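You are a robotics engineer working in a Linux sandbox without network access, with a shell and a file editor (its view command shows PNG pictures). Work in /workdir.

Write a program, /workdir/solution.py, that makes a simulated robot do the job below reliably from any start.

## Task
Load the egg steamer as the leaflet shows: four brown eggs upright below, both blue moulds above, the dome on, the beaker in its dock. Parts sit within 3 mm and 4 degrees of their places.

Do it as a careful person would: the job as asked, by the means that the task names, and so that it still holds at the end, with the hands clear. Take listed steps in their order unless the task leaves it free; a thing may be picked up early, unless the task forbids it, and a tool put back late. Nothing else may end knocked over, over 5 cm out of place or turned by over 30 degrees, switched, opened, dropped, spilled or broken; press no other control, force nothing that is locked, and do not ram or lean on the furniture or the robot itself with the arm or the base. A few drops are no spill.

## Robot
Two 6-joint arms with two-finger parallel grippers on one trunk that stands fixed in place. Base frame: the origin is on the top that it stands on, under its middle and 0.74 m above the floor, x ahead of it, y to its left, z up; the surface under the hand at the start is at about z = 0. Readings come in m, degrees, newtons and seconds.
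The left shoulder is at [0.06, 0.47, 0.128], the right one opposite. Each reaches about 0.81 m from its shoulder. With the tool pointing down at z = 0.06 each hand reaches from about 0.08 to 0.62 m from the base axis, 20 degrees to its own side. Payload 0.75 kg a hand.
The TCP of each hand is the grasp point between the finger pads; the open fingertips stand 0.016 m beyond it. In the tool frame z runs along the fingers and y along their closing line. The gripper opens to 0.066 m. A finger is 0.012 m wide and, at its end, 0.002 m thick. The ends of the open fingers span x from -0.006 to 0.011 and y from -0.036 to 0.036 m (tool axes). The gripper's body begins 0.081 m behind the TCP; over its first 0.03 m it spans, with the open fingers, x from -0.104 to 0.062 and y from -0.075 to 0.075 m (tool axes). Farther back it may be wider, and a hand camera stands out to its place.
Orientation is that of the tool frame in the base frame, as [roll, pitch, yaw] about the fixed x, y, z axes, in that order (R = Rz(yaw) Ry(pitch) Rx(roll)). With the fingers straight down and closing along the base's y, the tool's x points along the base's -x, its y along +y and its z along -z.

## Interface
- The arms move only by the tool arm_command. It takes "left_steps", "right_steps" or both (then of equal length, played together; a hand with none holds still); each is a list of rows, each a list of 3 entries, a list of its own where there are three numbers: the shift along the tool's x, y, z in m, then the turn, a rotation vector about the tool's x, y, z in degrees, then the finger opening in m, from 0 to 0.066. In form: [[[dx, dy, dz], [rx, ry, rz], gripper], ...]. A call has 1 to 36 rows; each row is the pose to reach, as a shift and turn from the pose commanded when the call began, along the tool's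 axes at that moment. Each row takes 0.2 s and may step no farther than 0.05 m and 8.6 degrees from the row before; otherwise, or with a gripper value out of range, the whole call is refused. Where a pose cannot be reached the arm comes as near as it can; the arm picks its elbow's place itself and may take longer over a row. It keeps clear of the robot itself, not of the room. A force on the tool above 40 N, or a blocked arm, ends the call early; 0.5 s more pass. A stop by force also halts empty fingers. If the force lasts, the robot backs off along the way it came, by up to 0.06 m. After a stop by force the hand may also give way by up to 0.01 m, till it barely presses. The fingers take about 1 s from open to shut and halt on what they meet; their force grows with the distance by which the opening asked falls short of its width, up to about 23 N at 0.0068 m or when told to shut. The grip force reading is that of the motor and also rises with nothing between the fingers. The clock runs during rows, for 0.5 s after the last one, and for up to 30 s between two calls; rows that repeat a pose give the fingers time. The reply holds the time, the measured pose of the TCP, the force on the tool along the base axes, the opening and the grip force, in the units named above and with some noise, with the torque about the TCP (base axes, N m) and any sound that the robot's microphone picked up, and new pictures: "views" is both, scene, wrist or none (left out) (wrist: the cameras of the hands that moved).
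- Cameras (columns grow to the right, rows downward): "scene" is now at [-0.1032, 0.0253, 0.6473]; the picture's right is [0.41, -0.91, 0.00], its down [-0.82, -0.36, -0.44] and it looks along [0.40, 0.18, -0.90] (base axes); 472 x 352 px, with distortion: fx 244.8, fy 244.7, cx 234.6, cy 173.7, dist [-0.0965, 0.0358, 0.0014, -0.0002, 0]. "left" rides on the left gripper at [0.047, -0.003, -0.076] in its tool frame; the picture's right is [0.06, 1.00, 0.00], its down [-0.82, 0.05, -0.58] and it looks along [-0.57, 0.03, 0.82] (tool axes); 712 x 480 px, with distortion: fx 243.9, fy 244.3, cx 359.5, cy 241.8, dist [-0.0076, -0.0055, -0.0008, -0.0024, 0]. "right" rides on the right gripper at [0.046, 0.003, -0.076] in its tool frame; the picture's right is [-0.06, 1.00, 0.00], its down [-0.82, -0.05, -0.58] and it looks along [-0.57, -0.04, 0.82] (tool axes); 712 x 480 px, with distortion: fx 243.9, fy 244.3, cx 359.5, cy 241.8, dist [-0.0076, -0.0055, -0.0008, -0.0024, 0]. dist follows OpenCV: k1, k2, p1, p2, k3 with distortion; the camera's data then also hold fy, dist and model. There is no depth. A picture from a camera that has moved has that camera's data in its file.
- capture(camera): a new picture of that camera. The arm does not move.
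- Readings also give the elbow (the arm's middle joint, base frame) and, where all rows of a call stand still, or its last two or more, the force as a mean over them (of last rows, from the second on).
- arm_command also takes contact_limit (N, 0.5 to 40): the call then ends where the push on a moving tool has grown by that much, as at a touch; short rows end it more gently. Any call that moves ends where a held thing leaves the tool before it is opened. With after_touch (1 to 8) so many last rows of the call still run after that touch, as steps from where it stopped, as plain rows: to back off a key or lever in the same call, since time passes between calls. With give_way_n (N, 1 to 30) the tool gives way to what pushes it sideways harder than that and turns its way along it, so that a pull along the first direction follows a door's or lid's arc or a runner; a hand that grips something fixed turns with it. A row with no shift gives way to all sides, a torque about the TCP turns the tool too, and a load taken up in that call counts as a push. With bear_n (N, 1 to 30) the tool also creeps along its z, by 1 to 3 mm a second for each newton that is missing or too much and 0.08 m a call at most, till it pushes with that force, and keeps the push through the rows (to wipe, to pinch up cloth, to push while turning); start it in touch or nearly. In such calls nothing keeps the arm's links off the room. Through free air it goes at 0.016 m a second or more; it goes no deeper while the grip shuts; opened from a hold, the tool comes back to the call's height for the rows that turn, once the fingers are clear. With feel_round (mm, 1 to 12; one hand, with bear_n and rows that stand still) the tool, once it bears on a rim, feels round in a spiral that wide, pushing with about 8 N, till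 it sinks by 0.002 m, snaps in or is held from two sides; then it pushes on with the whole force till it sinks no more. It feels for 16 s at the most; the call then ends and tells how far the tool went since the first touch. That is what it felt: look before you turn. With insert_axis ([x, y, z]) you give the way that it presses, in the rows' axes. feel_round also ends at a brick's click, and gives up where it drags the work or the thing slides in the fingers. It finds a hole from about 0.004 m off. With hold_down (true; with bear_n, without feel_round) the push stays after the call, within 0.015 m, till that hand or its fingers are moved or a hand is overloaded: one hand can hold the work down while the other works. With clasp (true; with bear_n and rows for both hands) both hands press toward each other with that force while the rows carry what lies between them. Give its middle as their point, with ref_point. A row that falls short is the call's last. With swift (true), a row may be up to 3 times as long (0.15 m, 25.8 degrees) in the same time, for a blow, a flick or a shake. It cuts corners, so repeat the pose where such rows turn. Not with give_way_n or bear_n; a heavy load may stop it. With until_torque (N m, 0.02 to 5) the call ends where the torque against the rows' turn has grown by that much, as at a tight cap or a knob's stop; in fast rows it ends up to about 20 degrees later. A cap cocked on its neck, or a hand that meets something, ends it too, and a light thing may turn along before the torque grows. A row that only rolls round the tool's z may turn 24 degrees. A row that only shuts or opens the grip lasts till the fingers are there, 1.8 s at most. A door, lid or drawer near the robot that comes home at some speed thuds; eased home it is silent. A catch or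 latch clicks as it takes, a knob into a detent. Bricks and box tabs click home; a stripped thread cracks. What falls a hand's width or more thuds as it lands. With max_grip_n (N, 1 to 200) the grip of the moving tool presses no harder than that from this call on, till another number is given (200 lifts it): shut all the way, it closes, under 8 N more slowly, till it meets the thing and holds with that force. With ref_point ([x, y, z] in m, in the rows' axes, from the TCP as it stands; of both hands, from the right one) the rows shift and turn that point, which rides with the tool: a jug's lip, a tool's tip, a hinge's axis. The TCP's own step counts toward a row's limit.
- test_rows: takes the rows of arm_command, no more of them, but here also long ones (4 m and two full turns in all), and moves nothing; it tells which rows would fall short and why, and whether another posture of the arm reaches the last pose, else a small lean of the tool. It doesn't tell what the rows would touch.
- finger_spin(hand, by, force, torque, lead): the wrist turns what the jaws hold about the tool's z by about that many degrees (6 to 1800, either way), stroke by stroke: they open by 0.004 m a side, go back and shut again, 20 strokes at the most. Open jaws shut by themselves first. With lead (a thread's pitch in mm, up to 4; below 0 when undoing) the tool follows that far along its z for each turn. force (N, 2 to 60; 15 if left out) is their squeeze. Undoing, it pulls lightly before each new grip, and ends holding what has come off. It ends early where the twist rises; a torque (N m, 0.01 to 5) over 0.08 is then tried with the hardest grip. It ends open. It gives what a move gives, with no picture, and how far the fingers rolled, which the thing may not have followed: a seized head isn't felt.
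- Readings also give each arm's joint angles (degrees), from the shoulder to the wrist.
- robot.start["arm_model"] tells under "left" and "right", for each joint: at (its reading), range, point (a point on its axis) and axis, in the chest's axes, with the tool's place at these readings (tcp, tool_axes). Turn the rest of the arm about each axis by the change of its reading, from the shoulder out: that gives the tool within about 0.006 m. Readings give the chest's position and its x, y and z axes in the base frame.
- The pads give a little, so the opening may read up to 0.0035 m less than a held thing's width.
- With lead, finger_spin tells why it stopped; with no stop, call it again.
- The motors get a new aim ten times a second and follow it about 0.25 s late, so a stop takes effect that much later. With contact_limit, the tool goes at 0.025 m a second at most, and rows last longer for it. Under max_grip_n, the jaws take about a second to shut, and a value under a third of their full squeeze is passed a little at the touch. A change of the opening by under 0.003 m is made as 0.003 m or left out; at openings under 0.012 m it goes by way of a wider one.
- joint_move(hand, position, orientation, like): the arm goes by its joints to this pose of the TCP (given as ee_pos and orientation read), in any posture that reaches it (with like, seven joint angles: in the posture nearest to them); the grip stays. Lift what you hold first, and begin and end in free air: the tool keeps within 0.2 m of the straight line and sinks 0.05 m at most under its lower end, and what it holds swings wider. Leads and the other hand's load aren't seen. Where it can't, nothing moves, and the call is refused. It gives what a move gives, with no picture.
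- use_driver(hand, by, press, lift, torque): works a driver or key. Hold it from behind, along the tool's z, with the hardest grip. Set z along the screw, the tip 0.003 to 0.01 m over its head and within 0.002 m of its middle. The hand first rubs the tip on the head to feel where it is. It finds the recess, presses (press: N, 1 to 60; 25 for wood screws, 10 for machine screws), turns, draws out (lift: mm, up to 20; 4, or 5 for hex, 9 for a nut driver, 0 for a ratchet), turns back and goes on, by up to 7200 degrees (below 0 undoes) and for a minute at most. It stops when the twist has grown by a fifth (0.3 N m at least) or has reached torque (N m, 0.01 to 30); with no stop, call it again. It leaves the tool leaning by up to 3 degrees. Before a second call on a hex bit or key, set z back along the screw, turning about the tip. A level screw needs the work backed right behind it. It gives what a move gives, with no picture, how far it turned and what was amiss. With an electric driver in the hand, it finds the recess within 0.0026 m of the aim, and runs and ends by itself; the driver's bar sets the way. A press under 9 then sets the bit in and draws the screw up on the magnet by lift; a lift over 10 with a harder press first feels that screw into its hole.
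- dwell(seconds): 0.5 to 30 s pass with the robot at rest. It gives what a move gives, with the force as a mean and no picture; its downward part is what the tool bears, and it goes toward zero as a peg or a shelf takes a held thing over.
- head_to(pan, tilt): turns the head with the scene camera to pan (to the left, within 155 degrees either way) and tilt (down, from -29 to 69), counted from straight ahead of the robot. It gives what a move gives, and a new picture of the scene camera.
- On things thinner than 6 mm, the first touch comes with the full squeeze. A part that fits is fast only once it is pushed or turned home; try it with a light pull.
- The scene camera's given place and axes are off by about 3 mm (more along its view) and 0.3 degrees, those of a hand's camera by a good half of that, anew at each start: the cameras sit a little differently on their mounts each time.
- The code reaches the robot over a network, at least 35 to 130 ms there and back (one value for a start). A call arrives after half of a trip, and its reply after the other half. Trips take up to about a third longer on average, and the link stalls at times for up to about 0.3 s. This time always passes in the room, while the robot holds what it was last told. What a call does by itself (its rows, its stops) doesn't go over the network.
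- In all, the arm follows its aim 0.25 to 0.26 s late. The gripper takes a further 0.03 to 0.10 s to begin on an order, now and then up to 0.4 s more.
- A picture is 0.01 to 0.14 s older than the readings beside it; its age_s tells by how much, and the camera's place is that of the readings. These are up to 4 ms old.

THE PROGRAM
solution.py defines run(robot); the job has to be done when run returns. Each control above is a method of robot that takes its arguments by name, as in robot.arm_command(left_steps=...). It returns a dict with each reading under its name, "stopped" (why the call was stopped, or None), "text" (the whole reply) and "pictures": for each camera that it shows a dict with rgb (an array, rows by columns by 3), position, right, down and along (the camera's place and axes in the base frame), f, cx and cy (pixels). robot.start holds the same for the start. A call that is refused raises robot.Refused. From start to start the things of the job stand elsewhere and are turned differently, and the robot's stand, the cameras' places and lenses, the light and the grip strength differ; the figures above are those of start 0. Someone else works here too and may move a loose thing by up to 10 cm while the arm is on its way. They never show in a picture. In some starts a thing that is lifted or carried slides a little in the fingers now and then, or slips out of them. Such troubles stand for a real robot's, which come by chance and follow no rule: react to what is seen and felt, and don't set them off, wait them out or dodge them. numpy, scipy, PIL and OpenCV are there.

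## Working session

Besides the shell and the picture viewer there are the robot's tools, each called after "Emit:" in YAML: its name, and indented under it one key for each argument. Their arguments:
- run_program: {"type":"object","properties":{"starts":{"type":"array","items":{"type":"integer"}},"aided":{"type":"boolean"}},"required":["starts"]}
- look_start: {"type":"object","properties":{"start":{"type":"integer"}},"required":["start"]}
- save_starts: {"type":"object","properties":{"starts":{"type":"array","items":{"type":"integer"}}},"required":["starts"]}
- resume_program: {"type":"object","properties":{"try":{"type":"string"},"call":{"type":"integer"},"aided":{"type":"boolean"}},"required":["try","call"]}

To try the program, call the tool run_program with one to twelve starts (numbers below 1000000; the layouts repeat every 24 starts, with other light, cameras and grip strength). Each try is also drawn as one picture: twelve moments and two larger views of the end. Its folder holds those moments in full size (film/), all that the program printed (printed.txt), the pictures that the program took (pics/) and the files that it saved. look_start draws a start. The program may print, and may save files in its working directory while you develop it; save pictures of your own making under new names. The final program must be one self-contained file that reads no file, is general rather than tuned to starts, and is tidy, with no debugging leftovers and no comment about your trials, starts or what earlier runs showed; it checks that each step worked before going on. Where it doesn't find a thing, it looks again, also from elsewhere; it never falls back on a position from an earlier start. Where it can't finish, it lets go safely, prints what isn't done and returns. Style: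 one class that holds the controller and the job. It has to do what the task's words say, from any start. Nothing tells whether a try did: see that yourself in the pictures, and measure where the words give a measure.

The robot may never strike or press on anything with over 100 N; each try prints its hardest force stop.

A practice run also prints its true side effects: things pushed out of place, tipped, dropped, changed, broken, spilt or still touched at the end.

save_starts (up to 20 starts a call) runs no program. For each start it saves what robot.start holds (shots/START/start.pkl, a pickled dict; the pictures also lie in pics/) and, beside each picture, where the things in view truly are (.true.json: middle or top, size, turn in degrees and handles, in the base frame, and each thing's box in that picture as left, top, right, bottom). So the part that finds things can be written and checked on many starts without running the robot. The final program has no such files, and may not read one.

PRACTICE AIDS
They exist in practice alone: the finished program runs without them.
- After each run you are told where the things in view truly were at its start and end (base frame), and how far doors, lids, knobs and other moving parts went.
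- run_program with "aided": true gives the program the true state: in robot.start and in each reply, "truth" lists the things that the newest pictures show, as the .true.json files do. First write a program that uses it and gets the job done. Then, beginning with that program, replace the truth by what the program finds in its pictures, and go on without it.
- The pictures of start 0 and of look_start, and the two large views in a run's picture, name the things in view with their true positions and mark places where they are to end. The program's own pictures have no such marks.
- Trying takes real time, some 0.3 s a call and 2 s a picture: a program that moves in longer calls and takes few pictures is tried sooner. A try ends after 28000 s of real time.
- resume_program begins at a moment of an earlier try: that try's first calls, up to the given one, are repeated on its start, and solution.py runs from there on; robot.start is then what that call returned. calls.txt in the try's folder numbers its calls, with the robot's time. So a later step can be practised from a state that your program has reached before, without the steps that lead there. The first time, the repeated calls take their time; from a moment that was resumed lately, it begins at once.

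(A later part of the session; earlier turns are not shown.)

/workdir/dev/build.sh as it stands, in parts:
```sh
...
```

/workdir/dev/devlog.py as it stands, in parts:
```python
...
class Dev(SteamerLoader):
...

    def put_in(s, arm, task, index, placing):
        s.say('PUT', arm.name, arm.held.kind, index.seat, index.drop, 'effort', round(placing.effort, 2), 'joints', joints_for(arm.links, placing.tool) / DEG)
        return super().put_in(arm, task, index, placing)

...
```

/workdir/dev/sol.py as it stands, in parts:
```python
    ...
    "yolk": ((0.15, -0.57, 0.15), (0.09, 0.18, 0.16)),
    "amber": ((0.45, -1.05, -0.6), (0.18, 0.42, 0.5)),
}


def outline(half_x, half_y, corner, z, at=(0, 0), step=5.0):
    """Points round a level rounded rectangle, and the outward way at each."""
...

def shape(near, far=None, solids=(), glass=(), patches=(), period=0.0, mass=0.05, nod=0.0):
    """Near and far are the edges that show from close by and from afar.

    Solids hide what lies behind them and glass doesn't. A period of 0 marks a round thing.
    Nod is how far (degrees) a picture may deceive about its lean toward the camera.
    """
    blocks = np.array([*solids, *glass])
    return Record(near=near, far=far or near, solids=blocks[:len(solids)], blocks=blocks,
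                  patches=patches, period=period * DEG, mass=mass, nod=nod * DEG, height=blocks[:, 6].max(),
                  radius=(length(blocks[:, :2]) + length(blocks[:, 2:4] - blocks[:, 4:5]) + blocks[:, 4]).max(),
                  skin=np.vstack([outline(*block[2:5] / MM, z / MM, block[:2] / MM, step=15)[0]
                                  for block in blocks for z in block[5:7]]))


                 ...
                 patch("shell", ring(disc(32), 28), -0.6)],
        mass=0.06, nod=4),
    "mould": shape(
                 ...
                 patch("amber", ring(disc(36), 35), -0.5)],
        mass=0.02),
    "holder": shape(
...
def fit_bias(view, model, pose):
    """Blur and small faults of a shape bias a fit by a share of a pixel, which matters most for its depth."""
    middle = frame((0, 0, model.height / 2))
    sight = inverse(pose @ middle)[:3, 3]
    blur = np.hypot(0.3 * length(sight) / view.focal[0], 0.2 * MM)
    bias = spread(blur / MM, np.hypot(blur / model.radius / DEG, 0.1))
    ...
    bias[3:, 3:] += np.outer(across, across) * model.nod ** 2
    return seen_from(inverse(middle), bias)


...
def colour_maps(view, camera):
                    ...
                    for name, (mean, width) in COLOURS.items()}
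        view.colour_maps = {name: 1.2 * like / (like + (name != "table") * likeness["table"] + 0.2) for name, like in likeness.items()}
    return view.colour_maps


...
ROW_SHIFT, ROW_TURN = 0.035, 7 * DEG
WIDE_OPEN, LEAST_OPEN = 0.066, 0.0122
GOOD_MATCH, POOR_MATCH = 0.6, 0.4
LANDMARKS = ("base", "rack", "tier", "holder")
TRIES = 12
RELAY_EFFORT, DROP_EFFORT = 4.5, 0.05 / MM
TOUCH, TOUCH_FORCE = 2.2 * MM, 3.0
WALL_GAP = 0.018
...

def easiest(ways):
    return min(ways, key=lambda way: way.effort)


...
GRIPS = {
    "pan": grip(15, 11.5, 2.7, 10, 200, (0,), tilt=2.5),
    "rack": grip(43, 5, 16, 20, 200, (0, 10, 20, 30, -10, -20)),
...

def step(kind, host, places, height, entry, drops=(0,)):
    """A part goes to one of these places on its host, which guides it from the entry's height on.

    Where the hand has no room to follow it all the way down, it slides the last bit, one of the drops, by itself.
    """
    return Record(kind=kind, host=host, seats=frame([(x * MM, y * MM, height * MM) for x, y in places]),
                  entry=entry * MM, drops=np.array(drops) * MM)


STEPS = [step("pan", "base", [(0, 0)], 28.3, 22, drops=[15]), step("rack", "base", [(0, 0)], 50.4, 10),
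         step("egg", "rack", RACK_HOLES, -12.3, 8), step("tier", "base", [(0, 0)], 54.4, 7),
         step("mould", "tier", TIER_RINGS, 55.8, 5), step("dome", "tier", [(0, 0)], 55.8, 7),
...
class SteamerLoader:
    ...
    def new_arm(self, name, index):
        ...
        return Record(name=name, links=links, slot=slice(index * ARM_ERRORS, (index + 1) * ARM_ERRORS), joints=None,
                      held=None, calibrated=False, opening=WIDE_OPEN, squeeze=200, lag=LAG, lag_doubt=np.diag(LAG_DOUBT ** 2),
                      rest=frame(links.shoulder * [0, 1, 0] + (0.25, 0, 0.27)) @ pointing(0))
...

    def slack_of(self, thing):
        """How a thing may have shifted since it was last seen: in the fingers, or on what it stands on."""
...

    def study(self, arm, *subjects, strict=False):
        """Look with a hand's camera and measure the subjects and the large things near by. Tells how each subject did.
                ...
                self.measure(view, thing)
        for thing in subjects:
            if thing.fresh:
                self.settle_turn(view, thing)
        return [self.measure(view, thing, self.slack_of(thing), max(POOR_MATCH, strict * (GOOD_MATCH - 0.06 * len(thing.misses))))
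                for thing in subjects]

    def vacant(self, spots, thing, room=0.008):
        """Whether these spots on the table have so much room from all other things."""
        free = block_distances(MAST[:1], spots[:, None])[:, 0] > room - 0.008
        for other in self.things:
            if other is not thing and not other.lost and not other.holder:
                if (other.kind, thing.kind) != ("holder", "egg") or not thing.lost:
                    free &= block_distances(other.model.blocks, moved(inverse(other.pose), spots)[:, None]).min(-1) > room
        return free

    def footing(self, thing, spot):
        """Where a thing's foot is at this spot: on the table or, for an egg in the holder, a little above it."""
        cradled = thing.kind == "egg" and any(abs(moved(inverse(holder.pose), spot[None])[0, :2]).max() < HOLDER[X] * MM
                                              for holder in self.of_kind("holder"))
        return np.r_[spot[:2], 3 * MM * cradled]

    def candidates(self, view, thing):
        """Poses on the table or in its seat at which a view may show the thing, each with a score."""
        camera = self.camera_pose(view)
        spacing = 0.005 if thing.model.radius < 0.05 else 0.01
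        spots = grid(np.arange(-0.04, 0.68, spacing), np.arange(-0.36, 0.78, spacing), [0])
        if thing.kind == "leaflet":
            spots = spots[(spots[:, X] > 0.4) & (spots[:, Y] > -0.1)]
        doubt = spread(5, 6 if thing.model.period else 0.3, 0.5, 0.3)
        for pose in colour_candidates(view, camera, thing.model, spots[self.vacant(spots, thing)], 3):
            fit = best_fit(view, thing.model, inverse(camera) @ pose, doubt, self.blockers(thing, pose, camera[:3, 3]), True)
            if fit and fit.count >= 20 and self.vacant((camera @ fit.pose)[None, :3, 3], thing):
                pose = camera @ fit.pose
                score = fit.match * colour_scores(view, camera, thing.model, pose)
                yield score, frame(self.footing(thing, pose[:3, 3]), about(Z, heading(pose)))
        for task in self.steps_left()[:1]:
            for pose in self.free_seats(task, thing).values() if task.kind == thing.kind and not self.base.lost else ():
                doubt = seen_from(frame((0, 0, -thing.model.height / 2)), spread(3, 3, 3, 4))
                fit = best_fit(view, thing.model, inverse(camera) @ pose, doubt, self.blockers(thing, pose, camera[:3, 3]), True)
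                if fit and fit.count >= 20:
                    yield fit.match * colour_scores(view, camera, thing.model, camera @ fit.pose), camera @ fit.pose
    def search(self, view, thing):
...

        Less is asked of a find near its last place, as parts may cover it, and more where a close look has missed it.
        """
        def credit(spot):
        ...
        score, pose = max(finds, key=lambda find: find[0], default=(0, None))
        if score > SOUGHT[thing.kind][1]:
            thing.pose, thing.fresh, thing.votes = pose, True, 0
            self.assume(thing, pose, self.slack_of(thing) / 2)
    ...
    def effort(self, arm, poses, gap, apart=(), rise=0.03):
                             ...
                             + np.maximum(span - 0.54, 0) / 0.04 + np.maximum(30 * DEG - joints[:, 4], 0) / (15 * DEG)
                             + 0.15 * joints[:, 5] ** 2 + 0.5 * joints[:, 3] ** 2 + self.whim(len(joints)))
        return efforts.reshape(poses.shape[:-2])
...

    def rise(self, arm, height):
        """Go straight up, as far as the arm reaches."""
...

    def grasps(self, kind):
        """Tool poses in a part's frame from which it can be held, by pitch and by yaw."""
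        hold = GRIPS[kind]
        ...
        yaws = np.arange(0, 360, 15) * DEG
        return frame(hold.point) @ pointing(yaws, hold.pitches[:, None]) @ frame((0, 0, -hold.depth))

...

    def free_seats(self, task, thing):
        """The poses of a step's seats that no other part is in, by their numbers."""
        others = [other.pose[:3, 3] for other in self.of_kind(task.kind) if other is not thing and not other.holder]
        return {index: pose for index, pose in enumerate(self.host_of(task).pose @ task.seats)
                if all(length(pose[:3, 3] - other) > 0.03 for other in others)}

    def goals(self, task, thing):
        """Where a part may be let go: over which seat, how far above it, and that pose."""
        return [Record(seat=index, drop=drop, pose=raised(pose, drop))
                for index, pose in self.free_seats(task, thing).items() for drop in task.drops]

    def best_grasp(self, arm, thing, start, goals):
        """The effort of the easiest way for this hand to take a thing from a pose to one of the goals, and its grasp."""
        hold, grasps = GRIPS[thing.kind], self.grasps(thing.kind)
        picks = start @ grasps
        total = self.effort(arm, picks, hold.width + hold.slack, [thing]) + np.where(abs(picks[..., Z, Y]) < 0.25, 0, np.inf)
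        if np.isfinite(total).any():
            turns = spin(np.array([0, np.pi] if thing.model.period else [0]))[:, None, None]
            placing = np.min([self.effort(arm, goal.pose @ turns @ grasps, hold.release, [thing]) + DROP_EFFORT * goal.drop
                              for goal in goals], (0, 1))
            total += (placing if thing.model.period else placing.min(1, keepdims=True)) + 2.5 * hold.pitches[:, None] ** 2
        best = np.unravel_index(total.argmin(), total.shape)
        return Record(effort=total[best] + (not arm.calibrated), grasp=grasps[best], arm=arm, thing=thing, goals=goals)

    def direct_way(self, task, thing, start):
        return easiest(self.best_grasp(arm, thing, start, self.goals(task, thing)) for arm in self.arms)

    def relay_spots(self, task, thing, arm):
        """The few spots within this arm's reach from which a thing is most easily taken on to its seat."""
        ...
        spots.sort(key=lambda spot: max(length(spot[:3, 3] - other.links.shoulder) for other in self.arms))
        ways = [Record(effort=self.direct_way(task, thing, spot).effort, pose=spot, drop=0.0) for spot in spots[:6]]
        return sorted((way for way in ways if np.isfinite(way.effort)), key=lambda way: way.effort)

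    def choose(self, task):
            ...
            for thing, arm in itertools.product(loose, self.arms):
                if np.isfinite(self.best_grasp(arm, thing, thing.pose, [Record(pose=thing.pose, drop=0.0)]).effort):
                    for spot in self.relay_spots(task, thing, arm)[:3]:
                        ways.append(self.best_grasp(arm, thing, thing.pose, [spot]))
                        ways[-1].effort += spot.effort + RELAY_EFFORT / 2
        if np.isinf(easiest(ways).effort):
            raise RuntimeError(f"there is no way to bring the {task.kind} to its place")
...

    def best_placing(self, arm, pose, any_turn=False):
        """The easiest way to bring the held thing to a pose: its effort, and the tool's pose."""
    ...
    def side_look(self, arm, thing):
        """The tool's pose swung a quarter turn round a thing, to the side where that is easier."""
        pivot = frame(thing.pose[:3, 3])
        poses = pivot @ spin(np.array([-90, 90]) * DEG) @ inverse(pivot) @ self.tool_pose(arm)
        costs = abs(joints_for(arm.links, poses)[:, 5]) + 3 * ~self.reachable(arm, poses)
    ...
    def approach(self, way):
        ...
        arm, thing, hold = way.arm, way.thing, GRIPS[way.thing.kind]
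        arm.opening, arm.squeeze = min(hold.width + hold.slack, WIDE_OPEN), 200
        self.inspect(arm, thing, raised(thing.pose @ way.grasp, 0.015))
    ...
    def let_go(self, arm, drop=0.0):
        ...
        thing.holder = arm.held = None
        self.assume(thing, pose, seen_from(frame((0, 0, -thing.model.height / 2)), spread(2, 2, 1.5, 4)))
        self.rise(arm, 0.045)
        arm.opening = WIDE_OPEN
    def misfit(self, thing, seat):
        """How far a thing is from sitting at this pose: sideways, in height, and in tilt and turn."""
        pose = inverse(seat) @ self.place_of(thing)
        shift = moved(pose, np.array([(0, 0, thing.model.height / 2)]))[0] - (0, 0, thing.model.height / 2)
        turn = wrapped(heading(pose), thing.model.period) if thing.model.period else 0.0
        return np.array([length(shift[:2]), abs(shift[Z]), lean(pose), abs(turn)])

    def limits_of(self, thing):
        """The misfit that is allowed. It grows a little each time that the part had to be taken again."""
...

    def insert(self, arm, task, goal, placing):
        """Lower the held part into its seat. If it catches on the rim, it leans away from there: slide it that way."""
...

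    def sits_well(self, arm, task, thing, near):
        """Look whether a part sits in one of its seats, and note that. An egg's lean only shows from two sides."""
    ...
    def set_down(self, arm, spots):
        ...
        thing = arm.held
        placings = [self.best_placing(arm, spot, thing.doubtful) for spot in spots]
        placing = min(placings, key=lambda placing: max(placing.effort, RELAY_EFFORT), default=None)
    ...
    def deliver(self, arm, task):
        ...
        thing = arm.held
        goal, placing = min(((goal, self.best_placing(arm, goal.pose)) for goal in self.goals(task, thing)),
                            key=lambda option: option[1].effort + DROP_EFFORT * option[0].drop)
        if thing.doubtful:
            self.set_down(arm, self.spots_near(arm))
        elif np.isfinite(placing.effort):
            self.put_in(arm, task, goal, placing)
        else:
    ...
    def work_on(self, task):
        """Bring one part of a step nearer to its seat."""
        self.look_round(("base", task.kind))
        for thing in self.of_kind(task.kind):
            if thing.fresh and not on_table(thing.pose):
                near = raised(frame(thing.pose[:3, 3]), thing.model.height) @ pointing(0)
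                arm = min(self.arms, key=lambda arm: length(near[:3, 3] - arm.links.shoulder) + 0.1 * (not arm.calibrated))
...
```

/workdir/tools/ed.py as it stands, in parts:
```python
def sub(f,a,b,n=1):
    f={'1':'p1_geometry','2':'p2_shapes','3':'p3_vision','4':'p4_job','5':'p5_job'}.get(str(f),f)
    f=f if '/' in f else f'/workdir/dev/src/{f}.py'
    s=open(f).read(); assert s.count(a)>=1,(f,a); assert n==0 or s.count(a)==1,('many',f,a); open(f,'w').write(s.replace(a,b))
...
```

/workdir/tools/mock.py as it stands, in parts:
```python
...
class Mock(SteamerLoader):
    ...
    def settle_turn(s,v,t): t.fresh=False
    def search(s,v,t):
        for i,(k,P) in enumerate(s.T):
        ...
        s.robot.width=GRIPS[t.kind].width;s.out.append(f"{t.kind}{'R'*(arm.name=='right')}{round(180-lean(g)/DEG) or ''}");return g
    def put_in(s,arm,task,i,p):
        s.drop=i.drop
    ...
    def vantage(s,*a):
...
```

```bash
cd /workdir; cat tools/dv.py | cut -c1-220; cat tools/ev.py | cut -c1-220; cat runs/021_start10/pics/006_scene.json | head -c 400
```

```text
import sys,pickle,json,time;sys.path[:0]=['/workdir/dev','/workdir/tools']
from sol import *
from mont import montage
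np.set_printoptions(precision=2,suppress=True,linewidth=190)
KIND={'egg steamer base':'base','water pan':'pan','egg rack':'rack','brown egg':'egg','upper tier':'tier','blue egg bite mould':'mould','steamer dome':'dome','water beaker':'beaker','wooden egg holder':'holder'}
def true_things(T):
    o=[]
    for t in T:
        k=KIND.get(t['name'])
        if k:
            P=frame([*t['centre'][:2],t['foot_top_z'][0]],about(Z,t['yaw']*DEG))
            o.append((k,P@frame((-.023,0,0)) if k=='base' else P))
    return o
def overlay(view,items,scale=2,box=None,blockers=()):
    im=np.clip(view.smooth[:,:,::-1],0,255).astype(np.uint8).copy()
    im[cv2.morphologyEx(view.masked,cv2.MORPH_GRADIENT,np.ones((2,2)))>0]=(255,0,255)
    im=cv2.resize(im,None,fx=scale,fy=scale,interpolation=cv2.INTER_CUBIC);U=[]
    for it in items:
        k,pose=it[:2]
        P,W,t=visible_edges(view,SHAPES[k],pose,it[2] if len(it)>2 else blockers)
        if not len(P): continue
        u,n,_=edge_normals(view,pose,P,W);d,f=edge_offsets(view,u,n,t,1.5);U.append(u)
        for a,ok in zip(u,f&(abs(d)<.7)): cv2.circle(im,tuple(np.round(((a+.5)*scale-.5)*8).astype(int)),8+4*(scale>3),(0,255,0) if ok else (0,0,255),-1,cv2.LINE_AA,3)
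    if box=='auto' and U: u=np.vstack(U);box=(*np.maximum(u.min(0)-12,0),*(u.max(0)+12))
    if box is not None and box!='auto': x0,y0,x1,y1=(np.array(box)*scale).astype(int);im=im[y0:y1,x0:x1]
    return im
"""ev.py RUN call[:kind|full] ... -> v/a.png"""
from dv import *
import glob,sol,os;sys.modules['solution']=sol
def load(run):
    d=glob.glob(f'/workdir/runs/{run}*')[0];LOG,EV=pickle.load(open(d+'/log.pkl','rb'))
    files=sorted(f for f in glob.glob(d+'/pics/*.png') if not os.path.basename(f).startswith('000_'))
    caps=[i for i,(n,kw,r) in enumerate(LOG) if i and r['pictures']]
    assert len(files)==len(caps),(len(files),len(caps))
    return Record(d=d,LOG=LOG,EV=EV,pic=dict(zip(caps,files)))
def get_view(R,call):
    n,kw,r=R.LOG[call];cam,p=next(iter(r['pictures'].items()))
    v=view_of({**p,'rgb':cv2.imread(R.pic[call])[:,:,::-1].copy()});v.as_read=camera_as_read(p)
    if cam!='scene':
        r=next(x[2] for x in R.LOG[call::-1] if cam+'_ee_pos' in x[2])
        T=frame(r[cam+'_ee_pos'],Rotation.from_euler('xyz',r[cam+'_orientation'],degrees=True).as_matrix())
        mask_bodies(v,[moved(inverse(v.as_read)@T,b) for b in hand_bodies(r[cam+'_finger_gap'])[:2]],7)
    return v
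def blk(e,pose): return [(inverse(P)@pose,SHAPES[k].solids) for k,P in e['others'] if len(SHAPES[k].solids)]
if __name__=='__main__':
    R=load(sys.argv[1]);ims=[];W=int(os.environ.get('W',620))
    for a in sys.argv[2:]:
        call,kind=(a.split(':')+[''])[:2];call=int(call);v=get_view(R,call);items=[]
        for e in R.EV:
            if e['ev']=='measure' and e['call']==call and kind in('',e['kind']):
                P=e['fits'][-1].pose if e['fits'] else e['guess'];items.append((e['kind'],P,blk(e,P)))
        im=overlay(v,items,3,'auto' if kind and items else None);s=min(W/im.shape[1],W*.75/im.shape[0]);im=cv2.resize(im,None,fx=s,fy=s,interpolation=cv2.INTER_AREA)
        cv2.putText(im,a,(3,14),0,.5,(0,255,255),1);ims.append(im)
    cv2.imwrite('/workdir/v/a.png',montage(ims,min(len(ims),1280//W)))
{"position": [-0.098, 0.0234, 0.6512], "right": [0.3523, -0.9359, 0.0], "down": [-0.8128, -0.306, -0.4957], "along": [0.4639, 0.1747, -0.8685], "f": 199.6, "cx": 234.6, "cy": 173.7, "fy": 199.6, "dist": [-0.0965, 0.0358, 0.0014, -0.0002, 0], "model": "radial", "age_s": 0.023}
```

```bash
cd /workdir; grep "search . egg" runs/021_start10/trace.txt | tail -12 | cut -c1-100; cat > tools/rp.py <<'E'
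"""replay helper: job, view at a call of an aided run, things at true poses"""
from ev import *
class Bot:
    Refused=Exception
    def __init__(s,R):
        s.start=dict(R.LOG[0][2]); s.start['pictures']={c:{**p,'rgb':cv2.imread(f'{R.d}/pics/000_{c}.png')[:,:,::-1].copy()} for c,p in s.start['pictures'].items()}
    def capture(s,camera): return s.reply
def truth_at(R,call):
    T={}
    for n,kw,r in R.LOG[:call+1]:
        ts=[t for t in r.get('truth') or [] if t['name'] in KIND]
        for t in ts:
            k=KIND[t['name']];L=T.setdefault(k,[]);c=np.array(t['centre'])
            d=[length(np.array(o['centre'])-c) if not any(o is u for u in ts) else 9 for o in L]
            if len(L)<SOUGHT[k][0] and (not d or min(d)>.02): L.append(t)
            elif min(d)<9: L[int(np.argmin(d))]=t
    return T
def state(R,call,calibrated=True):
    bot=Bot(R);j=SteamerLoader(bot)
    for n,kw,r in R.LOG[1:call+1]: j.note(r)
    ev=[e for e in R.EV if e['ev']=='fit' and e['call']<=call]
    if calibrated and ev: j.errors=ev[-1]['errors'].copy(); j.doubt[:42,:42]*=0.02
    n,kw,r=R.LOG[call];cam,p=next(iter(r['pictures'].items()))
    bot.reply={'pictures':{cam:{**p,'rgb':cv2.imread(R.pic[call])[:,:,::-1].copy()}}}
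    v=j.look({'left':j.arms[0],'right':j.arms[1],'scene':None}[cam])
    for k,L in truth_at(R,call).items():
        for th,t in zip([x for x in j.things if x.kind==k],L):
            j.assume(th,true_things([t])[0][1],spread(1,1));th.true=t;th.fresh=False
    return j,v
E
cat > /tmp/s.py <<'E'
import sys; sys.path.insert(0,'/workdir/tools')
from rp import *
R=load('021_start10'); ims=[]
calls=[c for c in R.pic if 445<c]
for c in calls[:11]:
    j,v=state(R,c); th=min(j.of_kind('egg'),key=lambda t:length(t.pose[:2,3]-(.299,.011))); P=th.pose; th.lost=True
    cam=j.camera_pose(v); out=[]
    f=best_fit(v,th.model,inverse(cam)@P,spread(5,.3,.5,.3),j.blockers(th,P,cam[:3,3]),True)
    if f:
        Q=cam@f.pose; maps=colour_maps(v,cam)
        out=[f.count,round(f.match,2)]+[round(float(maps[col][cells(v,project(v,moved(inverse(cam)@Q,pts)))].mean()),2) for col,pts,w in th.model.patches]
    print(c,v.arm and v.arm.name,out,[(round(float(s),2),np.round(p[:2,3]*1e3).tolist()) for s,p in j.candidates(v,th)])
E
python3 /tmp/s.py
```

```text
[453 t828] search r egg False [9000. 9000.    0.] 0 []
[455 t832] search S egg False [9000. 9000.    0.] 0 [0.39, 0.38, -0.03]
[456 t832] search S egg False [9000. 9000.    0.] 0 [0.4, 0.39, -0.03]
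[458 t837] search l egg False [9000. 9000.    0.] 0 [0.0]
[460 t840] search l egg False [9000. 9000.    0.] 0 [0.36, 0.12, -0.03]
[462 t843] search l egg False [9000. 9000.    0.] 0 [0.11, 0.08]
[464 t848] search l egg False [9000. 9000.    0.] 0 [0.05, 0.01]
[466 t852] search l egg False [9000. 9000.    0.] 0 [0.0]
[469 t858] search r egg False [9000. 9000.    0.] 0 [0.38, 0.28]
[471 t862] search r egg False [9000. 9000.    0.] 0 [0.1, -0.02]
[473 t866] search r egg False [9000. 9000.    0.] 0 []
[475 t870] search r egg False [9000. 9000.    0.] 0 []
447 right [30, 0.75, 0.92, 0.58] [(0.39, [297.0, 16.0]), (0.28, [297.0, 16.0]), (0.39, [297.0, 16.0])]
449 right [] [(0.09, [205.0, 41.0])]
451 right [] []
453 right [] []
455 None [32, 0.57, 0.88, 0.39] [(0.38, [299.0, 13.0]), (0.38, [298.0, 13.0])]
456 None [32, 0.57, 0.9, 0.38] [(0.4, [299.0, 13.0]), (0.39, [298.0, 13.0])]
458 left [14, 0.66, 0.75, 0.49] []
460 left [30, 0.76, 0.7, 0.44] [(0.36, [297.0, 11.0]), (0.08, [299.0, 50.0]), (0.35, [297.0, 11.0])]
462 left [] [(0.11, [265.0, 92.0]), (0.08, [216.0, 44.0])]
464 left [] [(0.05, [263.0, 103.0]), (0.05, [215.0, 103.0])]
466 left [] []
```

```bash
cd /workdir; cp -r dev/src dev/src_021; cat > /tmp/e3.py <<'E'
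import sys; sys.path.insert(0,'/workdir/tools')
from ed import *
def block(f,a,b,new):
    p=f'/workdir/dev/src/{f}.py'; s=open(p).read(); i=s.index(a); j=s.index(b,i+1); open(p,'w').write(s[:i]+new+s[j:])
# colours
sub(3,'''        view.colour_maps = {name: 1.2 * like / (like + (name != "table") * likeness["table"] + 0.2) for name, like in likeness.items()}
''','''        view.colour_maps = {name: 1.2 * like / (like + sum(likeness[rival] for rival in RIVALS.get(name, ["table"])) + 0.2)
                            for name, like in likeness.items()}
''')
sub(2,'''    "amber": ((0.45, -1.05, -0.6), (0.18, 0.42, 0.5)),
}
''','''    "amber": ((0.45, -1.05, -0.6), (0.18, 0.42, 0.5)),
}
# What a colour has to be told from, if not just the table.
RIVALS = {"table": [], "shell": ["table", "wood"]}
''')
# shapes
sub(2,"period=0.0, mass=0.05, nod=0.0):","period=0.0, mass=0.05, nod=0.0, lying=None):")
sub(2,"""    Nod is how far (degrees) a picture may deceive about its lean toward the camera.
""","""    Nod is how far (degrees) a picture may deceive about its lean toward the camera.
    For a thing that may topple, lying gives its tilt and the height of its middle then.
""")
sub(2,"""    blocks = np.array([*solids, *glass])
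    return Record(near=near, far=far or near, solids=blocks[:len(solids)], blocks=blocks,
                  patches=patches, period=period * DEG, mass=mass, nod=nod * DEG, height=blocks[:, 6].max(),
""","""    blocks = np.array([*solids, *glass])
    middle = frame((0, 0, blocks[:, 6].max() / 2))
    toppled = [frame((0, 0, lying[1] * MM), about(Z, turn * DEG) @ about(Y, lying[0] * DEG)) @ inverse(middle)
               for turn in range(0, 360, 45) if lying]
    return Record(near=near, far=far or near, solids=blocks[:len(solids)], blocks=blocks, middle=middle, toppled=toppled,
                  patches=patches, period=period * DEG, mass=mass, nod=nod * DEG, height=blocks[:, 6].max(),
""")
sub(2,"mass=0.06, nod=4),","mass=0.06, nod=4, lying=(102, 22)),")
sub(2,"        mass=0.02),","        mass=0.02, lying=(87, 16.6)),")
sub(3,"""    middle = frame((0, 0, model.height / 2))
    sight = inverse(pose @ middle)[:3, 3]
""","""    sight = inverse(pose @ model.middle)[:3, 3]
""")
sub(3,"return seen_from(inverse(middle), bias)","return seen_from(inverse(model.middle), bias)")
sub(4,"""def easiest(ways):""","""def middle_of(thing):
    return (thing.pose @ thing.model.middle)[:3, 3]


def about_middle(thing, pose, covariance):
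    \"\"\"The doubt of a thing at this pose, from one given along the base's axes at its middle.\"\"\"
    return seen_from(inverse(frame((pose @ thing.model.middle)[:3, 3])) @ pose, covariance)


def slanted(thing, angle):
    \"\"\"A held thing's pose, swung about its middle toward the line of the fingers.\"\"\"
    pivot, axis = frame(middle_of(thing)), unit(np.cross(thing.pose[:3, Z], (0, 0, -1)))
    return pivot @ pose_of(np.r_[0, 0, 0, angle * axis]) @ inverse(pivot) @ thing.pose


def easiest(ways):""")
block('p4_job',"    def slack_of(","    def study(",'''    def settle_stance(self, view, thing):
        """If a thing that can topple doesn't look as thought, see whether it stands or lies otherwise."""
        fit = self.fit(view, thing, self.slack_of(thing))
        if fit and fit.match < 0.7:
            options = self.stances(view, thing, self.footing(thing, middle_of(thing)), np.inf)
            match, pose = max(options, key=lambda option: option[0], default=(0, None))
            if match > fit.match + 0.12:
                self.assume(thing, pose, about_middle(thing, pose, spread(4, 8, 2, 4)))

    def slack_of(self, thing):
        """How a thing may have shifted since it was last seen: in the fingers, or on what it stands on."""
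        if thing.holder:
            return seen_from(thing.pose, np.diag(np.r_[4 * MM, 1 * MM, 5 * MM, 3 * DEG, 8 * DEG, 3 * DEG] ** 2))
        if thing.seat is not None:
            return about_middle(thing, thing.pose, spread(3, 3, 0.3, 0.3))
        return about_middle(thing, thing.pose, spread(8, 8, 0.1, 0.1) if on_table(thing.pose) else spread(3, 5, 7, 7))

''')
block('p4_job',"        for thing in subjects:\n            if thing.fresh:","    def search(",'''        for thing in subjects:
            if thing.fresh:
                self.settle_turn(view, thing)
            if thing.model.toppled and not thing.holder:
                self.settle_stance(view, thing)
        return [self.measure(view, thing, self.slack_of(thing),
                             max(POOR_MATCH, strict * (GOOD_MATCH - 0.06 * (len(thing.misses) + bool(thing.model.period)))))
                for thing in subjects]

    def vacant(self, spots, thing, room=0.008):
        """Whether these spots on the table have so much room from all other things."""
        free = block_distances(MAST[:1], spots[:, None])[:, 0] > room - 0.008
        for other in self.things:
            if other is not thing and not other.lost and not other.holder:
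                if (other.kind, thing.kind) != ("holder", "egg") or not thing.lost:
                    upright = frame(middle_of(other), about(Z, heading(other.pose)))
                    free &= block_distances(other.model.blocks, moved(inverse(upright), spots)[:, None]).min(-1) > room
        return free

    def footing(self, thing, spot):
        """Where an upright thing's foot is at this spot: on the table or, for an egg, in the holder or the rack."""
        for kind, reach, height in (("holder", HOLDER[X], 3), ("rack", TRAY[X], STEPS[2].seats[0, Z, 3] / MM)):
            for host in self.of_kind(kind) * (thing.kind == "egg"):
                if abs(moved(inverse(host.pose), spot[None])[0, :2]).max() < reach * MM:
                    return frame((*spot[:2], host.pose[Z, 3] + height * MM))
        return frame((*spot[:2], 0))

    def stances(self, view, thing, foot, enough=0.7):
        """Fit a thing upright on this foot and, unless that matches well enough, lying there. Gives matches and poses."""
        camera, lifted = self.camera_pose(view), foot[Z, 3] > MM
        upright = spread(5, 6 if thing.model.period else 0.3, *((0.5, 0.3) if on_table(foot) else (3, 4)))
        guesses = [(foot, upright, 1.0)] + [(raised(foot @ pose, 0.01 * lifted), spread(5, 15, 1 + 3 * lifted, 3), 0.9)
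                                            for pose in thing.model.toppled]
        for pose, doubt, credit in guesses:
            fit = best_fit(view, thing.model, inverse(camera) @ pose, about_middle(thing, pose, doubt),
                           self.blockers(thing, pose, camera[:3, 3]), True)
            if fit and fit.count >= 20:
                yield credit * fit.match, camera @ fit.pose
                if pose is foot and fit.match > enough:
                    break

    def candidates(self, view, thing):
        """Poses on the table or in its seat at which a view may show the thing, each with a score."""
        camera = self.camera_pose(view)
        spacing = 0.005 if thing.model.radius < 0.05 else 0.01
        spots = grid(np.arange(-0.04, 0.68, spacing), np.arange(-0.36, 0.78, spacing), [0])
        if thing.kind == "leaflet":
            spots = spots[(spots[:, X] > 0.4) & (spots[:, Y] > -0.1)]
        for rough in colour_candidates(view, camera, thing.model, spots[self.vacant(spots, thing)], 3):
            for match, pose in self.stances(view, thing, self.footing(thing, rough[:3, 3]) @ spin(heading(rough))):
                if self.vacant((pose @ thing.model.middle)[None, :3, 3], thing):
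                    level = self.footing(thing, pose[:3, 3]) @ spin(heading(pose))
                    yield match * colour_scores(view, camera, thing.model, pose), pose if lean(pose) > TOPPLED else level
        for task in self.steps_left()[:1]:
            for seat in self.free_seats(task, thing).values() if task.kind == thing.kind and not self.base.lost else ():
                for match, pose in self.stances(view, thing, seat):
                    yield match * colour_scores(view, camera, thing.model, pose), pose

''')
sub(4,"""        Less is asked of a find near its last place, as parts may cover it, and more where a close look has missed it.
""","""        Less is asked of a find near its last place, as parts may cover it, and after failed tries; more is asked
        where a close look has missed it.
""")
sub(4,"        if score > SOUGHT[thing.kind][1]:\n","        if score > SOUGHT[thing.kind][1] * 0.88 ** min(self.tries, 5):\n")
sub(4,"RELAY_EFFORT, DROP_EFFORT = 4.5, 0.05 / MM\n","RELAY_EFFORT, DROP_EFFORT, SLANT_EFFORT = 4.5, 0.05 / MM, 0.03 / DEG\n# A thing that leans more than this has toppled. It is taken at one of these angles to its axis.\nTOPPLED, TOPPLED_PITCHES = 60 * DEG, np.outer((1, -1), np.arange(40, 101, 10)).ravel() * DEG\n")
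sub(4,"""def step(kind, host, places, height, entry, drops=(0,)):""","""def step(kind, host, places, height, entry, drops=(0,), slants=()):""")
sub(4,"""by itself.
    \"\"\"""","""by itself.
    A part that has toppled may first be rested there at one of the slants, and then be taken anew.
    \"\"\"""")
sub(4,"drops=np.array(drops) * MM)","drops=np.array(drops) * MM, slants=np.array(slants) * DEG)")
sub(4,"RACK_HOLES, -12.3, 8), ","RACK_HOLES, -12.3, 8, slants=[15, 30, 45]), ")
# p5
sub(5,'''    def grasps(self, kind):
        """Tool poses in a part's frame from which it can be held, by pitch and by yaw."""''','''    def grasps(self, kind, pitches):
        """Tool poses in a part's frame from which it can be held, by pitch and by yaw."""''')
sub(5,"pointing(yaws, hold.pitches[:, None])","pointing(yaws, pitches[:, None])")
block('p5_job',"    def free_seats(","    def direct_way(",'''    def free_seats(self, task, thing):
        """The poses of a step's seats that no other part is in, by their numbers."""
        others = [middle_of(other) for other in self.of_kind(task.kind) if other is not thing and not other.holder]
        return {index: pose for index, pose in enumerate(self.host_of(task).pose @ task.seats)
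                if all(length((pose @ thing.model.middle)[:3, 3] - other) > 0.03 for other in others)}

    def goals(self, task, thing, toppled):
        """Where a part may be let go: over which seat, how far above it and at what slant."""
        ends = [(drop, 0.0) for drop in task.drops] + [(0.09 * MM * slant / DEG, slant) for slant in task.slants if toppled]
        return [goal_at(pose, index, *end) for index, pose in self.free_seats(task, thing).items() for end in ends]

    def best_grasp(self, arm, thing, start, goals):
        """The effort of the easiest way for this hand to take a thing from a pose to one of the goals, and its grasp."""
        hold = GRIPS[thing.kind]
        pitches = TOPPLED_PITCHES if lean(start) > TOPPLED else hold.pitches
        grasps = self.grasps(thing.kind, pitches)
        picks = start @ grasps
        total = self.effort(arm, picks, hold.width + hold.slack, [thing]) + np.where(abs(picks[..., Z, Y]) < 0.25, 0, np.inf)
        if goals and np.isfinite(total).any():
            turns = spin(np.array([0, np.pi] if thing.model.period else [0]))[:, None, None]
            placing = np.min([self.effort(arm, goal.pose @ turns @ self.grasps(thing.kind, pitches - np.sign(pitches) * goal.slant),
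                                          hold.width + hold.slack if goal.slant else hold.release, [thing]) + goal.effort
                              for goal in goals], (0, 1))
            total += placing if thing.model.period else placing.min(1, keepdims=True)
        best = np.unravel_index(total.argmin(), total.shape)
        return Record(effort=total[best] + (not arm.calibrated), grasp=grasps[best], arm=arm, thing=thing, goals=goals)

''')
sub(4,"""def easiest(ways):""","""def goal_at(pose, seat=None, drop=0.0, slant=0.0):
    return Record(pose=raised(pose, drop), seat=seat, drop=drop, slant=slant, effort=DROP_EFFORT * drop + SLANT_EFFORT * slant)


def easiest(ways):""")
sub(4,"+ 0.15 * joints[:, 5] ** 2 + 0.5 * joints[:, 3] ** 2 + self.whim(len(joints)))","+ 0.15 * joints[:, 5] ** 2 + 0.5 * joints[:, 3] ** 2 + 1.25 * (np.pi - lean(flat[able])) ** 2\n                             + self.whim(len(joints)))")
sub(5,"self.goals(task, thing)) for arm in self.arms)","self.goals(task, thing, lean(start) > TOPPLED)) for arm in self.arms)")
sub(5,"""        ways = [Record(effort=self.direct_way(task, thing, spot).effort, pose=spot, drop=0.0) for spot in spots[:6]]
        return sorted((way for way in ways if np.isfinite(way.effort)), key=lambda way: way.effort)
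""","""        goals = [goal_at(spot) for spot in spots[:6]]
        for goal in goals:
            goal.effort = self.direct_way(task, thing, goal.pose).effort + RELAY_EFFORT / 2
        return sorted((goal for goal in goals if np.isfinite(goal.effort)), key=lambda goal: goal.effort)
""")
sub(5,"""                if np.isfinite(self.best_grasp(arm, thing, thing.pose, [Record(pose=thing.pose, drop=0.0)]).effort):
                    for spot in self.relay_spots(task, thing, arm)[:3]:
                        ways.append(self.best_grasp(arm, thing, thing.pose, [spot]))
                        ways[-1].effort += spot.effort + RELAY_EFFORT / 2
""","""                if np.isfinite(self.best_grasp(arm, thing, thing.pose, []).effort):
                    ways += [self.best_grasp(arm, thing, thing.pose, [spot]) for spot in self.relay_spots(task, thing, arm)[:3]]
""")
block('p5_job',"    def best_placing(","    def vantage(",'''    def best_placing(self, arm, goal, any_turn=False):
        """The easiest way to bring the held thing to a goal: its effort, and the tool's pose."""
        thing, hold = arm.held, GRIPS[arm.held.kind]
        turns = spin(np.array([0, np.pi]) if thing.model.period and not any_turn else np.arange(0, 360, 7.5) * DEG)
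        tools = goal.pose @ turns @ inverse(slanted(thing, goal.slant))
        efforts = self.effort(arm, tools, hold.width + hold.slack if goal.slant else hold.release) + goal.effort
        return Record(effort=efforts.min(), goal=goal, tool=tools[efforts.argmin()])

''')
sub(5,"        pivot = frame(thing.pose[:3, 3])\n","        pivot = frame(middle_of(thing))\n")
sub(5,"""        self.assume(thing, pose, seen_from(frame((0, 0, -thing.model.height / 2)), spread(2, 2, 1.5, 4)))
""","""        self.assume(thing, pose, about_middle(thing, pose, spread(2, 2, 1.5, 4) + spread(3, 15, 3, 20) * min(lean(pose), 1) ** 2))
""")
sub(5,"""        \"\"\"How far a thing is from sitting at this pose: sideways, in height, and in tilt and turn.\"\"\"
        pose = inverse(seat) @ self.place_of(thing)
        shift = moved(pose, np.array([(0, 0, thing.model.height / 2)]))[0] - (0, 0, thing.model.height / 2)
""","""        \"\"\"How far a thing is from sitting at this pose: sideways, in height, and in tilt and turn.

        Its height is the least sure in a picture, and it can't well be too low, so that counts for less.
        \"\"\"
        pose = inverse(seat) @ self.place_of(thing)
        shift = (pose @ thing.model.middle - thing.model.middle)[:3, 3]
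""")
sub(5,"abs(shift[Z]), lean(pose)","max(shift[Z], -0.4 * shift[Z]), lean(pose)")
block('p5_job',"    def insert(","    def sits_well(",'''    def insert(self, arm, task, placing):
        """Lower the held part into its seat.

        If it catches on the rim and leans, it is slid toward its low side; if it rests level there, the arm feels round.
        """
        thing, host, hold, goal = arm.held, self.host_of(task), GRIPS[task.kind], placing.goal

        def seat():
            pose = host.pose @ task.seats[goal.seat]
            turn = heading(inverse(pose) @ placing.tool @ slanted(thing, goal.slant))
            return pose @ spin(turn - wrapped(turn, thing.model.period) if thing.model.period else turn)

        def tool_at(height, aside=(0, 0)):
            return frame((*aside, height)) @ seat() @ inverse(slanted(thing, goal.slant))

        for _ in range(2):
            self.inspect(arm, host, tool_at(task.entry))
            self.travel(arm, tool_at(task.entry + 0.015))
            if self.check_hold(arm, host):
                break
        for aside in ASIDE:
            self.settle(arm, tool_at(task.entry + 3 * MM, aside), 1.0 * MM, thing.pose)
            for helps_left in (2, 1, 0):
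                short = self.touch_down(arm, tool_at(goal.drop - hold.press, aside))
                self.check_hold(arm, host)
                misfit = self.misfit(thing, raised(seat(), goal.drop and goal.drop - hold.press))
                if goal.slant or short < hold.press + 2.5 * MM and (misfit < self.limits_of(thing)).all():
                    return
                low_side = (self.place_of(thing) - seat())[:2, Z]
                if helps_left and hold.press and length(low_side) > 1.5 * DEG:
                    self.glide(arm, frame((*SLIDE * unit(low_side), -MM)) @ self.tool_pose(arm), 0.002, free=False)
                elif helps_left == 2 and hold.force == FULL_GRIP and not goal.drop:
                    self.feel_round(arm)
                else:
                    break
                self.check_hold(arm, host)
                aside = np.clip((self.place_of(thing) - seat())[:2, 3], -2.5 * MM, 2.5 * MM)
            self.glide(arm, tool_at(task.entry + 0.012))
            self.check_hold(arm, host)
        thing.doubtful = True
        raise RuntimeError(f"the {thing.kind} doesn't go in")

    def put_in(self, arm, task, placing):
        thing = arm.held
        self.insert(arm, task, placing)
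        self.let_go(arm, 0.0 if placing.goal.slant else placing.goal.drop)
        if not self.sits_well(arm, task, thing, self.tool_pose(arm) @ frame((0, 0, 0.03))) and not placing.goal.slant:
            thing.misfits += 1
            raise RuntimeError(f"the {thing.kind} doesn't sit well")

''')
sub(5,"self.best_placing(arm, spot, thing.doubtful) for spot in spots]","self.best_placing(arm, goal_at(spot), thing.doubtful) for spot in spots]")
sub(5,"""        goal, placing = min(((goal, self.best_placing(arm, goal.pose)) for goal in self.goals(task, thing)),
                            key=lambda option: option[1].effort + DROP_EFFORT * option[0].drop)
""","""        placing = easiest(self.best_placing(arm, goal) for goal in self.goals(task, thing, lean(thing.taken_from) > TOPPLED))
""")
sub(5,"self.put_in(arm, task, goal, placing)","self.put_in(arm, task, placing)")
sub(4,"""    def rise(self, arm, height):""","""    def feel_round(self, arm):
        \"\"\"Let the arm feel in a small spiral for the seat on whose rim the held part rests.\"\"\"
        rows, down = [[[0, 0, 0], [0, 0, 0], arm.opening]] * 3, -self.tool_pose(arm)[Z, :3]
        self.note(self.robot.arm_command(**{arm.name + "_steps": rows}, views="none", bear_n=4, feel_round=5, insert_axis=down.tolist()))
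        self.forget_aim(arm)

    def rise(self, arm, height):""")
sub(4,"WIDE_OPEN, LEAST_OPEN = 0.066, 0.0122\n","WIDE_OPEN, LEAST_OPEN, FULL_GRIP = 0.066, 0.0122, 200\n")
sub(4,", 200, (0",", FULL_GRIP, (0",0)
sub(4,"squeeze=200","squeeze=FULL_GRIP",0)
sub(5,"WIDE_OPEN), 200","WIDE_OPEN), FULL_GRIP")
sub(5,"near = raised(frame(thing.pose[:3, 3]), thing.model.height) @ pointing(0)","near = raised(frame(middle_of(thing)), thing.model.height / 2) @ pointing(0)")
sub(5,"""        self.look_round(("base", task.kind))
""","""        for thing in self.things * (self.tries % 4 == 3):
            if not thing.holder:
                self.lose(thing)
        self.look_round(("base", task.kind))
""")
sub(5,'''"""Bring one part of a step nearer to its seat."""''','''"""Bring one part of a step nearer to its seat. After some failed tries, all things are sought afresh."""''')
# dev
sub(DEV,"""    def put_in(s, arm, task, index, placing):
        s.say('PUT', arm.name, arm.held.kind, index.seat, index.drop,""","""    def feel_round(s, arm):
        super().feel_round(arm)
        s.say('TOUCH feel', LOG[-1][2]['stopped'][30:90], [l for l in LOG[-1][2]['text'].split('\\n') if 'first touch' in l])

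    def put_in(s, arm, task, placing):
        index = placing.goal
        s.say('PUT', arm.name, arm.held.kind, index.seat, index.drop, round(index.slant / DEG),""")
sub(DEV,"return super().put_in(arm, task, index, placing)","return super().put_in(arm, task, placing)")
sub('/workdir/tools/mock.py',"""    def put_in(s,arm,task,i,p):
        s.drop=i.drop""","""    def settle_stance(s,*a): pass
    def put_in(s,arm,task,p):
        i=p.goal;s.drop=i.drop
        if i.slant: s.out[-1]+=f's{i.slant/DEG:.0f}'""")
sub('/workdir/tools/mock.py',"super().put_in(arm,task,i,p)","super().put_in(arm,task,p)")
E
python3 /tmp/e3.py && dev/build.sh && python3 /tmp/s.py; cat > /tmp/s2.py <<'E'
import sys; sys.path.insert(0,'/workdir/tools')
from rp import *
R=load('020_start8')
for c in [c for c in R.pic if 115<c<140 or 225<c<275]:
    j,v=state(R,c); out=[]
    ly=[t for t in j.of_kind('egg') if t.true['tilt']>60]
    for t in ly: t.lost=True
    t0=time.time()
    cs=sorted(j.candidates(v,ly[0]),key=lambda x:-x[0])
    for t in ly:
        near=[(s,p) for s,p in cs if length((p@t.model.middle)[:3,3]-t.true['centre'])<.025][:3]
        out.append(' '.join(f'{s:.2f}/{lean(p)/DEG:.0f}/{np.degrees(np.arctan2(p[1,2],p[0,2])):.0f}' for s,p in near))
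    print(c,v.arm.name[0] if v.arm else 'S',' | '.join(out),f'{time.time()-t0:.1f}s')
print([t.true['centre'] for t in ly])
E
python3 /tmp/s2.py
```

```text
447 right [30, 0.75, 0.86, 0.4] [(0.44, [296.0, 13.0]), (0.45, [296.0, 12.0]), (0.12, [299.0, -7.0]), (0.08, [268.0, -11.0]), (0.08, [273.0, -20.0]), (0.12, [303.0, -30.0]), (0.08, [322.0, -10.0]), (0.08, [322.0, -11.0]), (0.07, [333.0, -9.0]), (0.1, [303.0, 24.0]), (0.05, [268.0, -0.0])]
449 right [] [(0.04, [223.0, 27.0]), (0.02, [218.0, 92.0]), (0.02, [223.0, 41.0]), (0.02, [239.0, 57.0]), (0.01, [247.0, 62.0]), (0.02, [244.0, 105.0]), (0.01, [226.0, 106.0]), (0.02, [212.0, 101.0]), (0.03, [208.0, 63.0]), (0.01, [197.0, 83.0]), (0.01, [195.0, 58.0]), (0.02, [231.0, 44.0]), (0.02, [239.0, 55.0]), (0.02, [248.0, 67.0]), (-0.02, [241.0, 81.0]), (0.01, [212.0, 99.0]), (-0.0, [200.0, 84.0])]
451 right [] []
453 right [] []
455 None [32, 0.57, 0.83, 0.21] [(0.43, [297.0, 13.0]), (0.44, [272.0, 22.0]), (0.31, [278.0, -6.0]), (0.37, [279.0, -8.0]), (0.32, [304.0, -20.0]), (0.33, [324.0, -2.0]), (0.31, [309.0, 41.0]), (0.35, [284.0, 35.0]), (0.46, [275.0, 27.0]), (0.44, [297.0, 13.0]), (0.44, [271.0, 19.0]), (0.32, [279.0, -7.0]), (0.31, [298.0, -18.0]), (0.33, [308.0, -17.0]), (0.3, [305.0, 42.0]), (0.31, [305.0, 42.0]), (0.31, [283.0, 40.0]), (0.4, [271.0, 26.0])]
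456 None [32, 0.57, 0.85, 0.2] [(0.45, [296.0, 13.0]), (0.44, [272.0, 22.0]), (0.37, [272.0, -5.0]), (0.35, [279.0, -8.0]), (0.32, [305.0, -18.0]), (0.33, [324.0, -3.0]), (0.32, [309.0, 41.0]), (0.45, [280.0, 33.0]), (0.46, [276.0, 27.0]), (0.44, [297.0, 13.0]), (0.45, [271.0, 18.0]), (0.33, [278.0, -7.0]), (0.37, [286.0, -10.0]), (0.33, [308.0, -17.0]), (0.32, [308.0, 41.0]), (0.32, [305.0, 42.0]), (0.37, [278.0, 35.0]), (0.46, [272.0, 26.0])]
458 left [14, 0.66, 0.69, 0.38] [(0.12, [295.0, -16.0]), (0.13, [301.0, 36.0]), (0.12, [283.0, -6.0]), (0.12, [323.0, 27.0]), (0.13, [299.0, 45.0])]
460 left [30, 0.76, 0.67, 0.29] [(0.38, [297.0, 13.0]), (0.37, [297.0, 13.0]), (0.38, [297.0, 14.0])]
462 left [] []
464 left [] [(0.01, [215.0, 103.0]), (0.04, [189.0, 103.0]), (0.01, [201.0, 94.0]), (0.01, [207.0, 76.0]), (0.01, [248.0, 90.0]), (0.03, [255.0, 105.0]), (0.01, [246.0, 118.0]), (0.02, [230.0, 133.0]), (0.02, [195.0, 117.0]), (0.04, [534.0, 365.0]), (0.03, [502.0, 363.0]), (0.03, [504.0, 356.0]), (0.04, [535.0, 329.0]), (0.04, [569.0, 327.0]), (0.02, [563.0, 368.0]), (0.03, [545.0, 390.0]), (0.01, [543.0, 411.0]), (0.02, [503.0, 383.0]), (0.03, [234.0, 111.0]), (0.04, [219.0, 96.0])]
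466 left [] []
116 S  | 0.56/101/57 0.51/103/61 0.51/0/0 0.6s
118 S  | 0.33/0/0 0.32/0/0 0.29/103/61 1.2s
120 l  |  1.2s
122 l  | 0.36/99/-112 0.32/95/-111 0.27/102/62 0.7s
124 l 0.18/102/-139 0.18/102/-139 0.18/102/-139 |  1.1s
126 l 0.28/105/-134 0.28/104/-135 0.25/105/-135 | 0.27/89/-95 0.22/101/65 0.17/0/0 1.1s
128 l  |  0.2s
131 r  |  1.4s
133 r 0.21/96/50 0.21/104/102 0.21/104/101 | 0.29/106/67 0.28/105/64 0.24/99/-87 1.6s
135 r  |  0.2s
137 r  |  0.2s
227 r  |  0.2s
230 l  | 0.31/116/66 0.29/0/0 0.26/109/5 0.8s
231 S 0.29/97/37 0.29/98/34 0.28/97/39 |  0.9s
233 S 0.18/0/0 0.14/97/40 0.14/98/36 | 0.33/0/0 0.33/103/54 0.31/103/61 1.5s
235 l 0.50/100/-141 0.50/100/-141 0.31/106/38 | 0.41/114/65 0.34/107/58 0.29/100/-91 1.7s
236 S  |  1.1s
238 S  | 0.33/103/52 0.32/102/60 0.31/0/0 1.1s
240 l  |  0.8s
242 l  | 0.35/97/-112 0.30/110/-107 0.23/104/63 0.7s
244 l 0.15/102/-140 0.15/102/-140 0.13/102/140 | 0.42/109/63 0.41/108/63 0.31/98/-111 1.2s
246 l 0.27/105/-135 0.25/105/-134 0.25/105/-135 | 0.04/102/-74 1.4s
248 l  |  0.3s
251 r  |  1.6s
253 r 0.24/105/101 0.24/105/102 0.21/101/-139 | 0.28/107/66 0.26/106/63 0.24/105/53 1.7s
255 r  |  0.2s
257 r  |  0.2s
260 l  | 0.45/116/-101 0.29/0/0 0.29/103/-119 0.9s
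261 S  | 0.55/102/-102 0.52/107/61 0.51/0/0 0.6s
263 l 0.35/103/-140 0.22/98/38 0.19/112/20 | 0.44/119/56 0.43/119/58 0.38/101/-96 1.3s
264 S 0.23/0/0 |  0.3s
266 S  | 0.34/102/50 0.33/0/0 0.30/103/54 1.7s
268 l  |  0.8s
270 l  | 0.35/96/-113 0.31/111/-107 0.25/102/71 0.8s
272 l 0.20/103/-140 0.19/102/-140 0.15/101/36 | 0.46/108/64 0.45/107/63 0.37/85/-114 1.1s
274 l 0.26/105/-134 0.26/104/-135 0.26/104/-134 |  1.5s
[[0.191, 0.16, 0.022], [0.253, 0.231, 0.022]]
```

```bash
cd /workdir; cat > /tmp/s3.py <<'E'
import sys; sys.path.insert(0,'/workdir/tools')
from rp import *
R=load('020_start8'); ims=[]
for c,k in [(118,0),(118,1),(126,0),(126,1),(235,0),(235,1),(263,0),(263,1)]:
    j,v=state(R,c); ly=[t for t in j.of_kind('egg') if t.true['tilt']>60]
    for t in ly: t.lost=True
    t=ly[k]; cam=j.camera_pose(v)
    o=sorted(j.stances(v,t,frame((*t.true['centre'][:2],0)),9),key=lambda x:-x[0])
    if not o: print(c,k,'none'); continue
    m,P=o[0]; maps=colour_maps(v,cam)
    print(c,k,[f'{s:.2f}/{lean(p)/DEG:.0f}/{np.degrees(np.arctan2(p[1,2],p[0,2])):.0f}' for s,p in o[:4]],((P@t.model.middle)[:3,3]-t.true['centre'])*1e3,[round(float(maps[col][cells(v,project(v,moved(inverse(cam)@P,pts)))].mean()),2) for col,pts,w in t.model.patches])
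    im=overlay(v,[('egg',inverse(cam)@P,j.blockers(t,P,cam[:3,3]))],6,'auto'); ims.append(cv2.resize(im,(280,280)))
cv2.imwrite('/workdir/v/a.png',montage(ims,4))
E
python3 /tmp/s3.py
```

```text
118 0 ['0.90/101/-141', '0.90/101/-143', '0.89/101/-140', '0.84/96/34'] [ 1.94 -0.07 -0.07] [0.2, 0.08]
118 1 ['0.74/102/-130', '0.72/99/51', '0.69/0/142', '0.67/102/-125'] [ 1.04  2.44 -0.43] [0.51, 0.27]
126 0 ['0.77/103/-135', '0.75/105/-135', '0.71/104/-135', '0.70/115/-9'] [ 0.13 -1.94  1.52] [0.49, 0.24]
126 1 ['0.76/87/-98', '0.75/101/64', '0.75/100/67', '0.68/90/-93'] [-1.67 -1.99  0.78] [0.64, 0.2]
235 0 ['0.83/100/-141', '0.49/104/38', '0.36/98/-90', '0.33/0/-34'] [-1.84 -2.31 -1.33] [0.77, 0.3]
235 1 ['0.79/78/-114', '0.53/115/64', '0.50/115/58', '0.43/96/-116'] [-1.85 -1.78 -1.25] [0.84, 0.32]
263 0 ['0.78/103/-140', '0.51/92/40', '0.41/111/21', '0.39/99/-98'] [-2.04 -3.11 -0.73] [0.6, 0.27]
263 1 ['0.71/122/53', '0.70/102/-98', '0.60/117/59', '0.45/103/-114'] [-4.2  -4.84  1.41] [0.78, 0.24]
```

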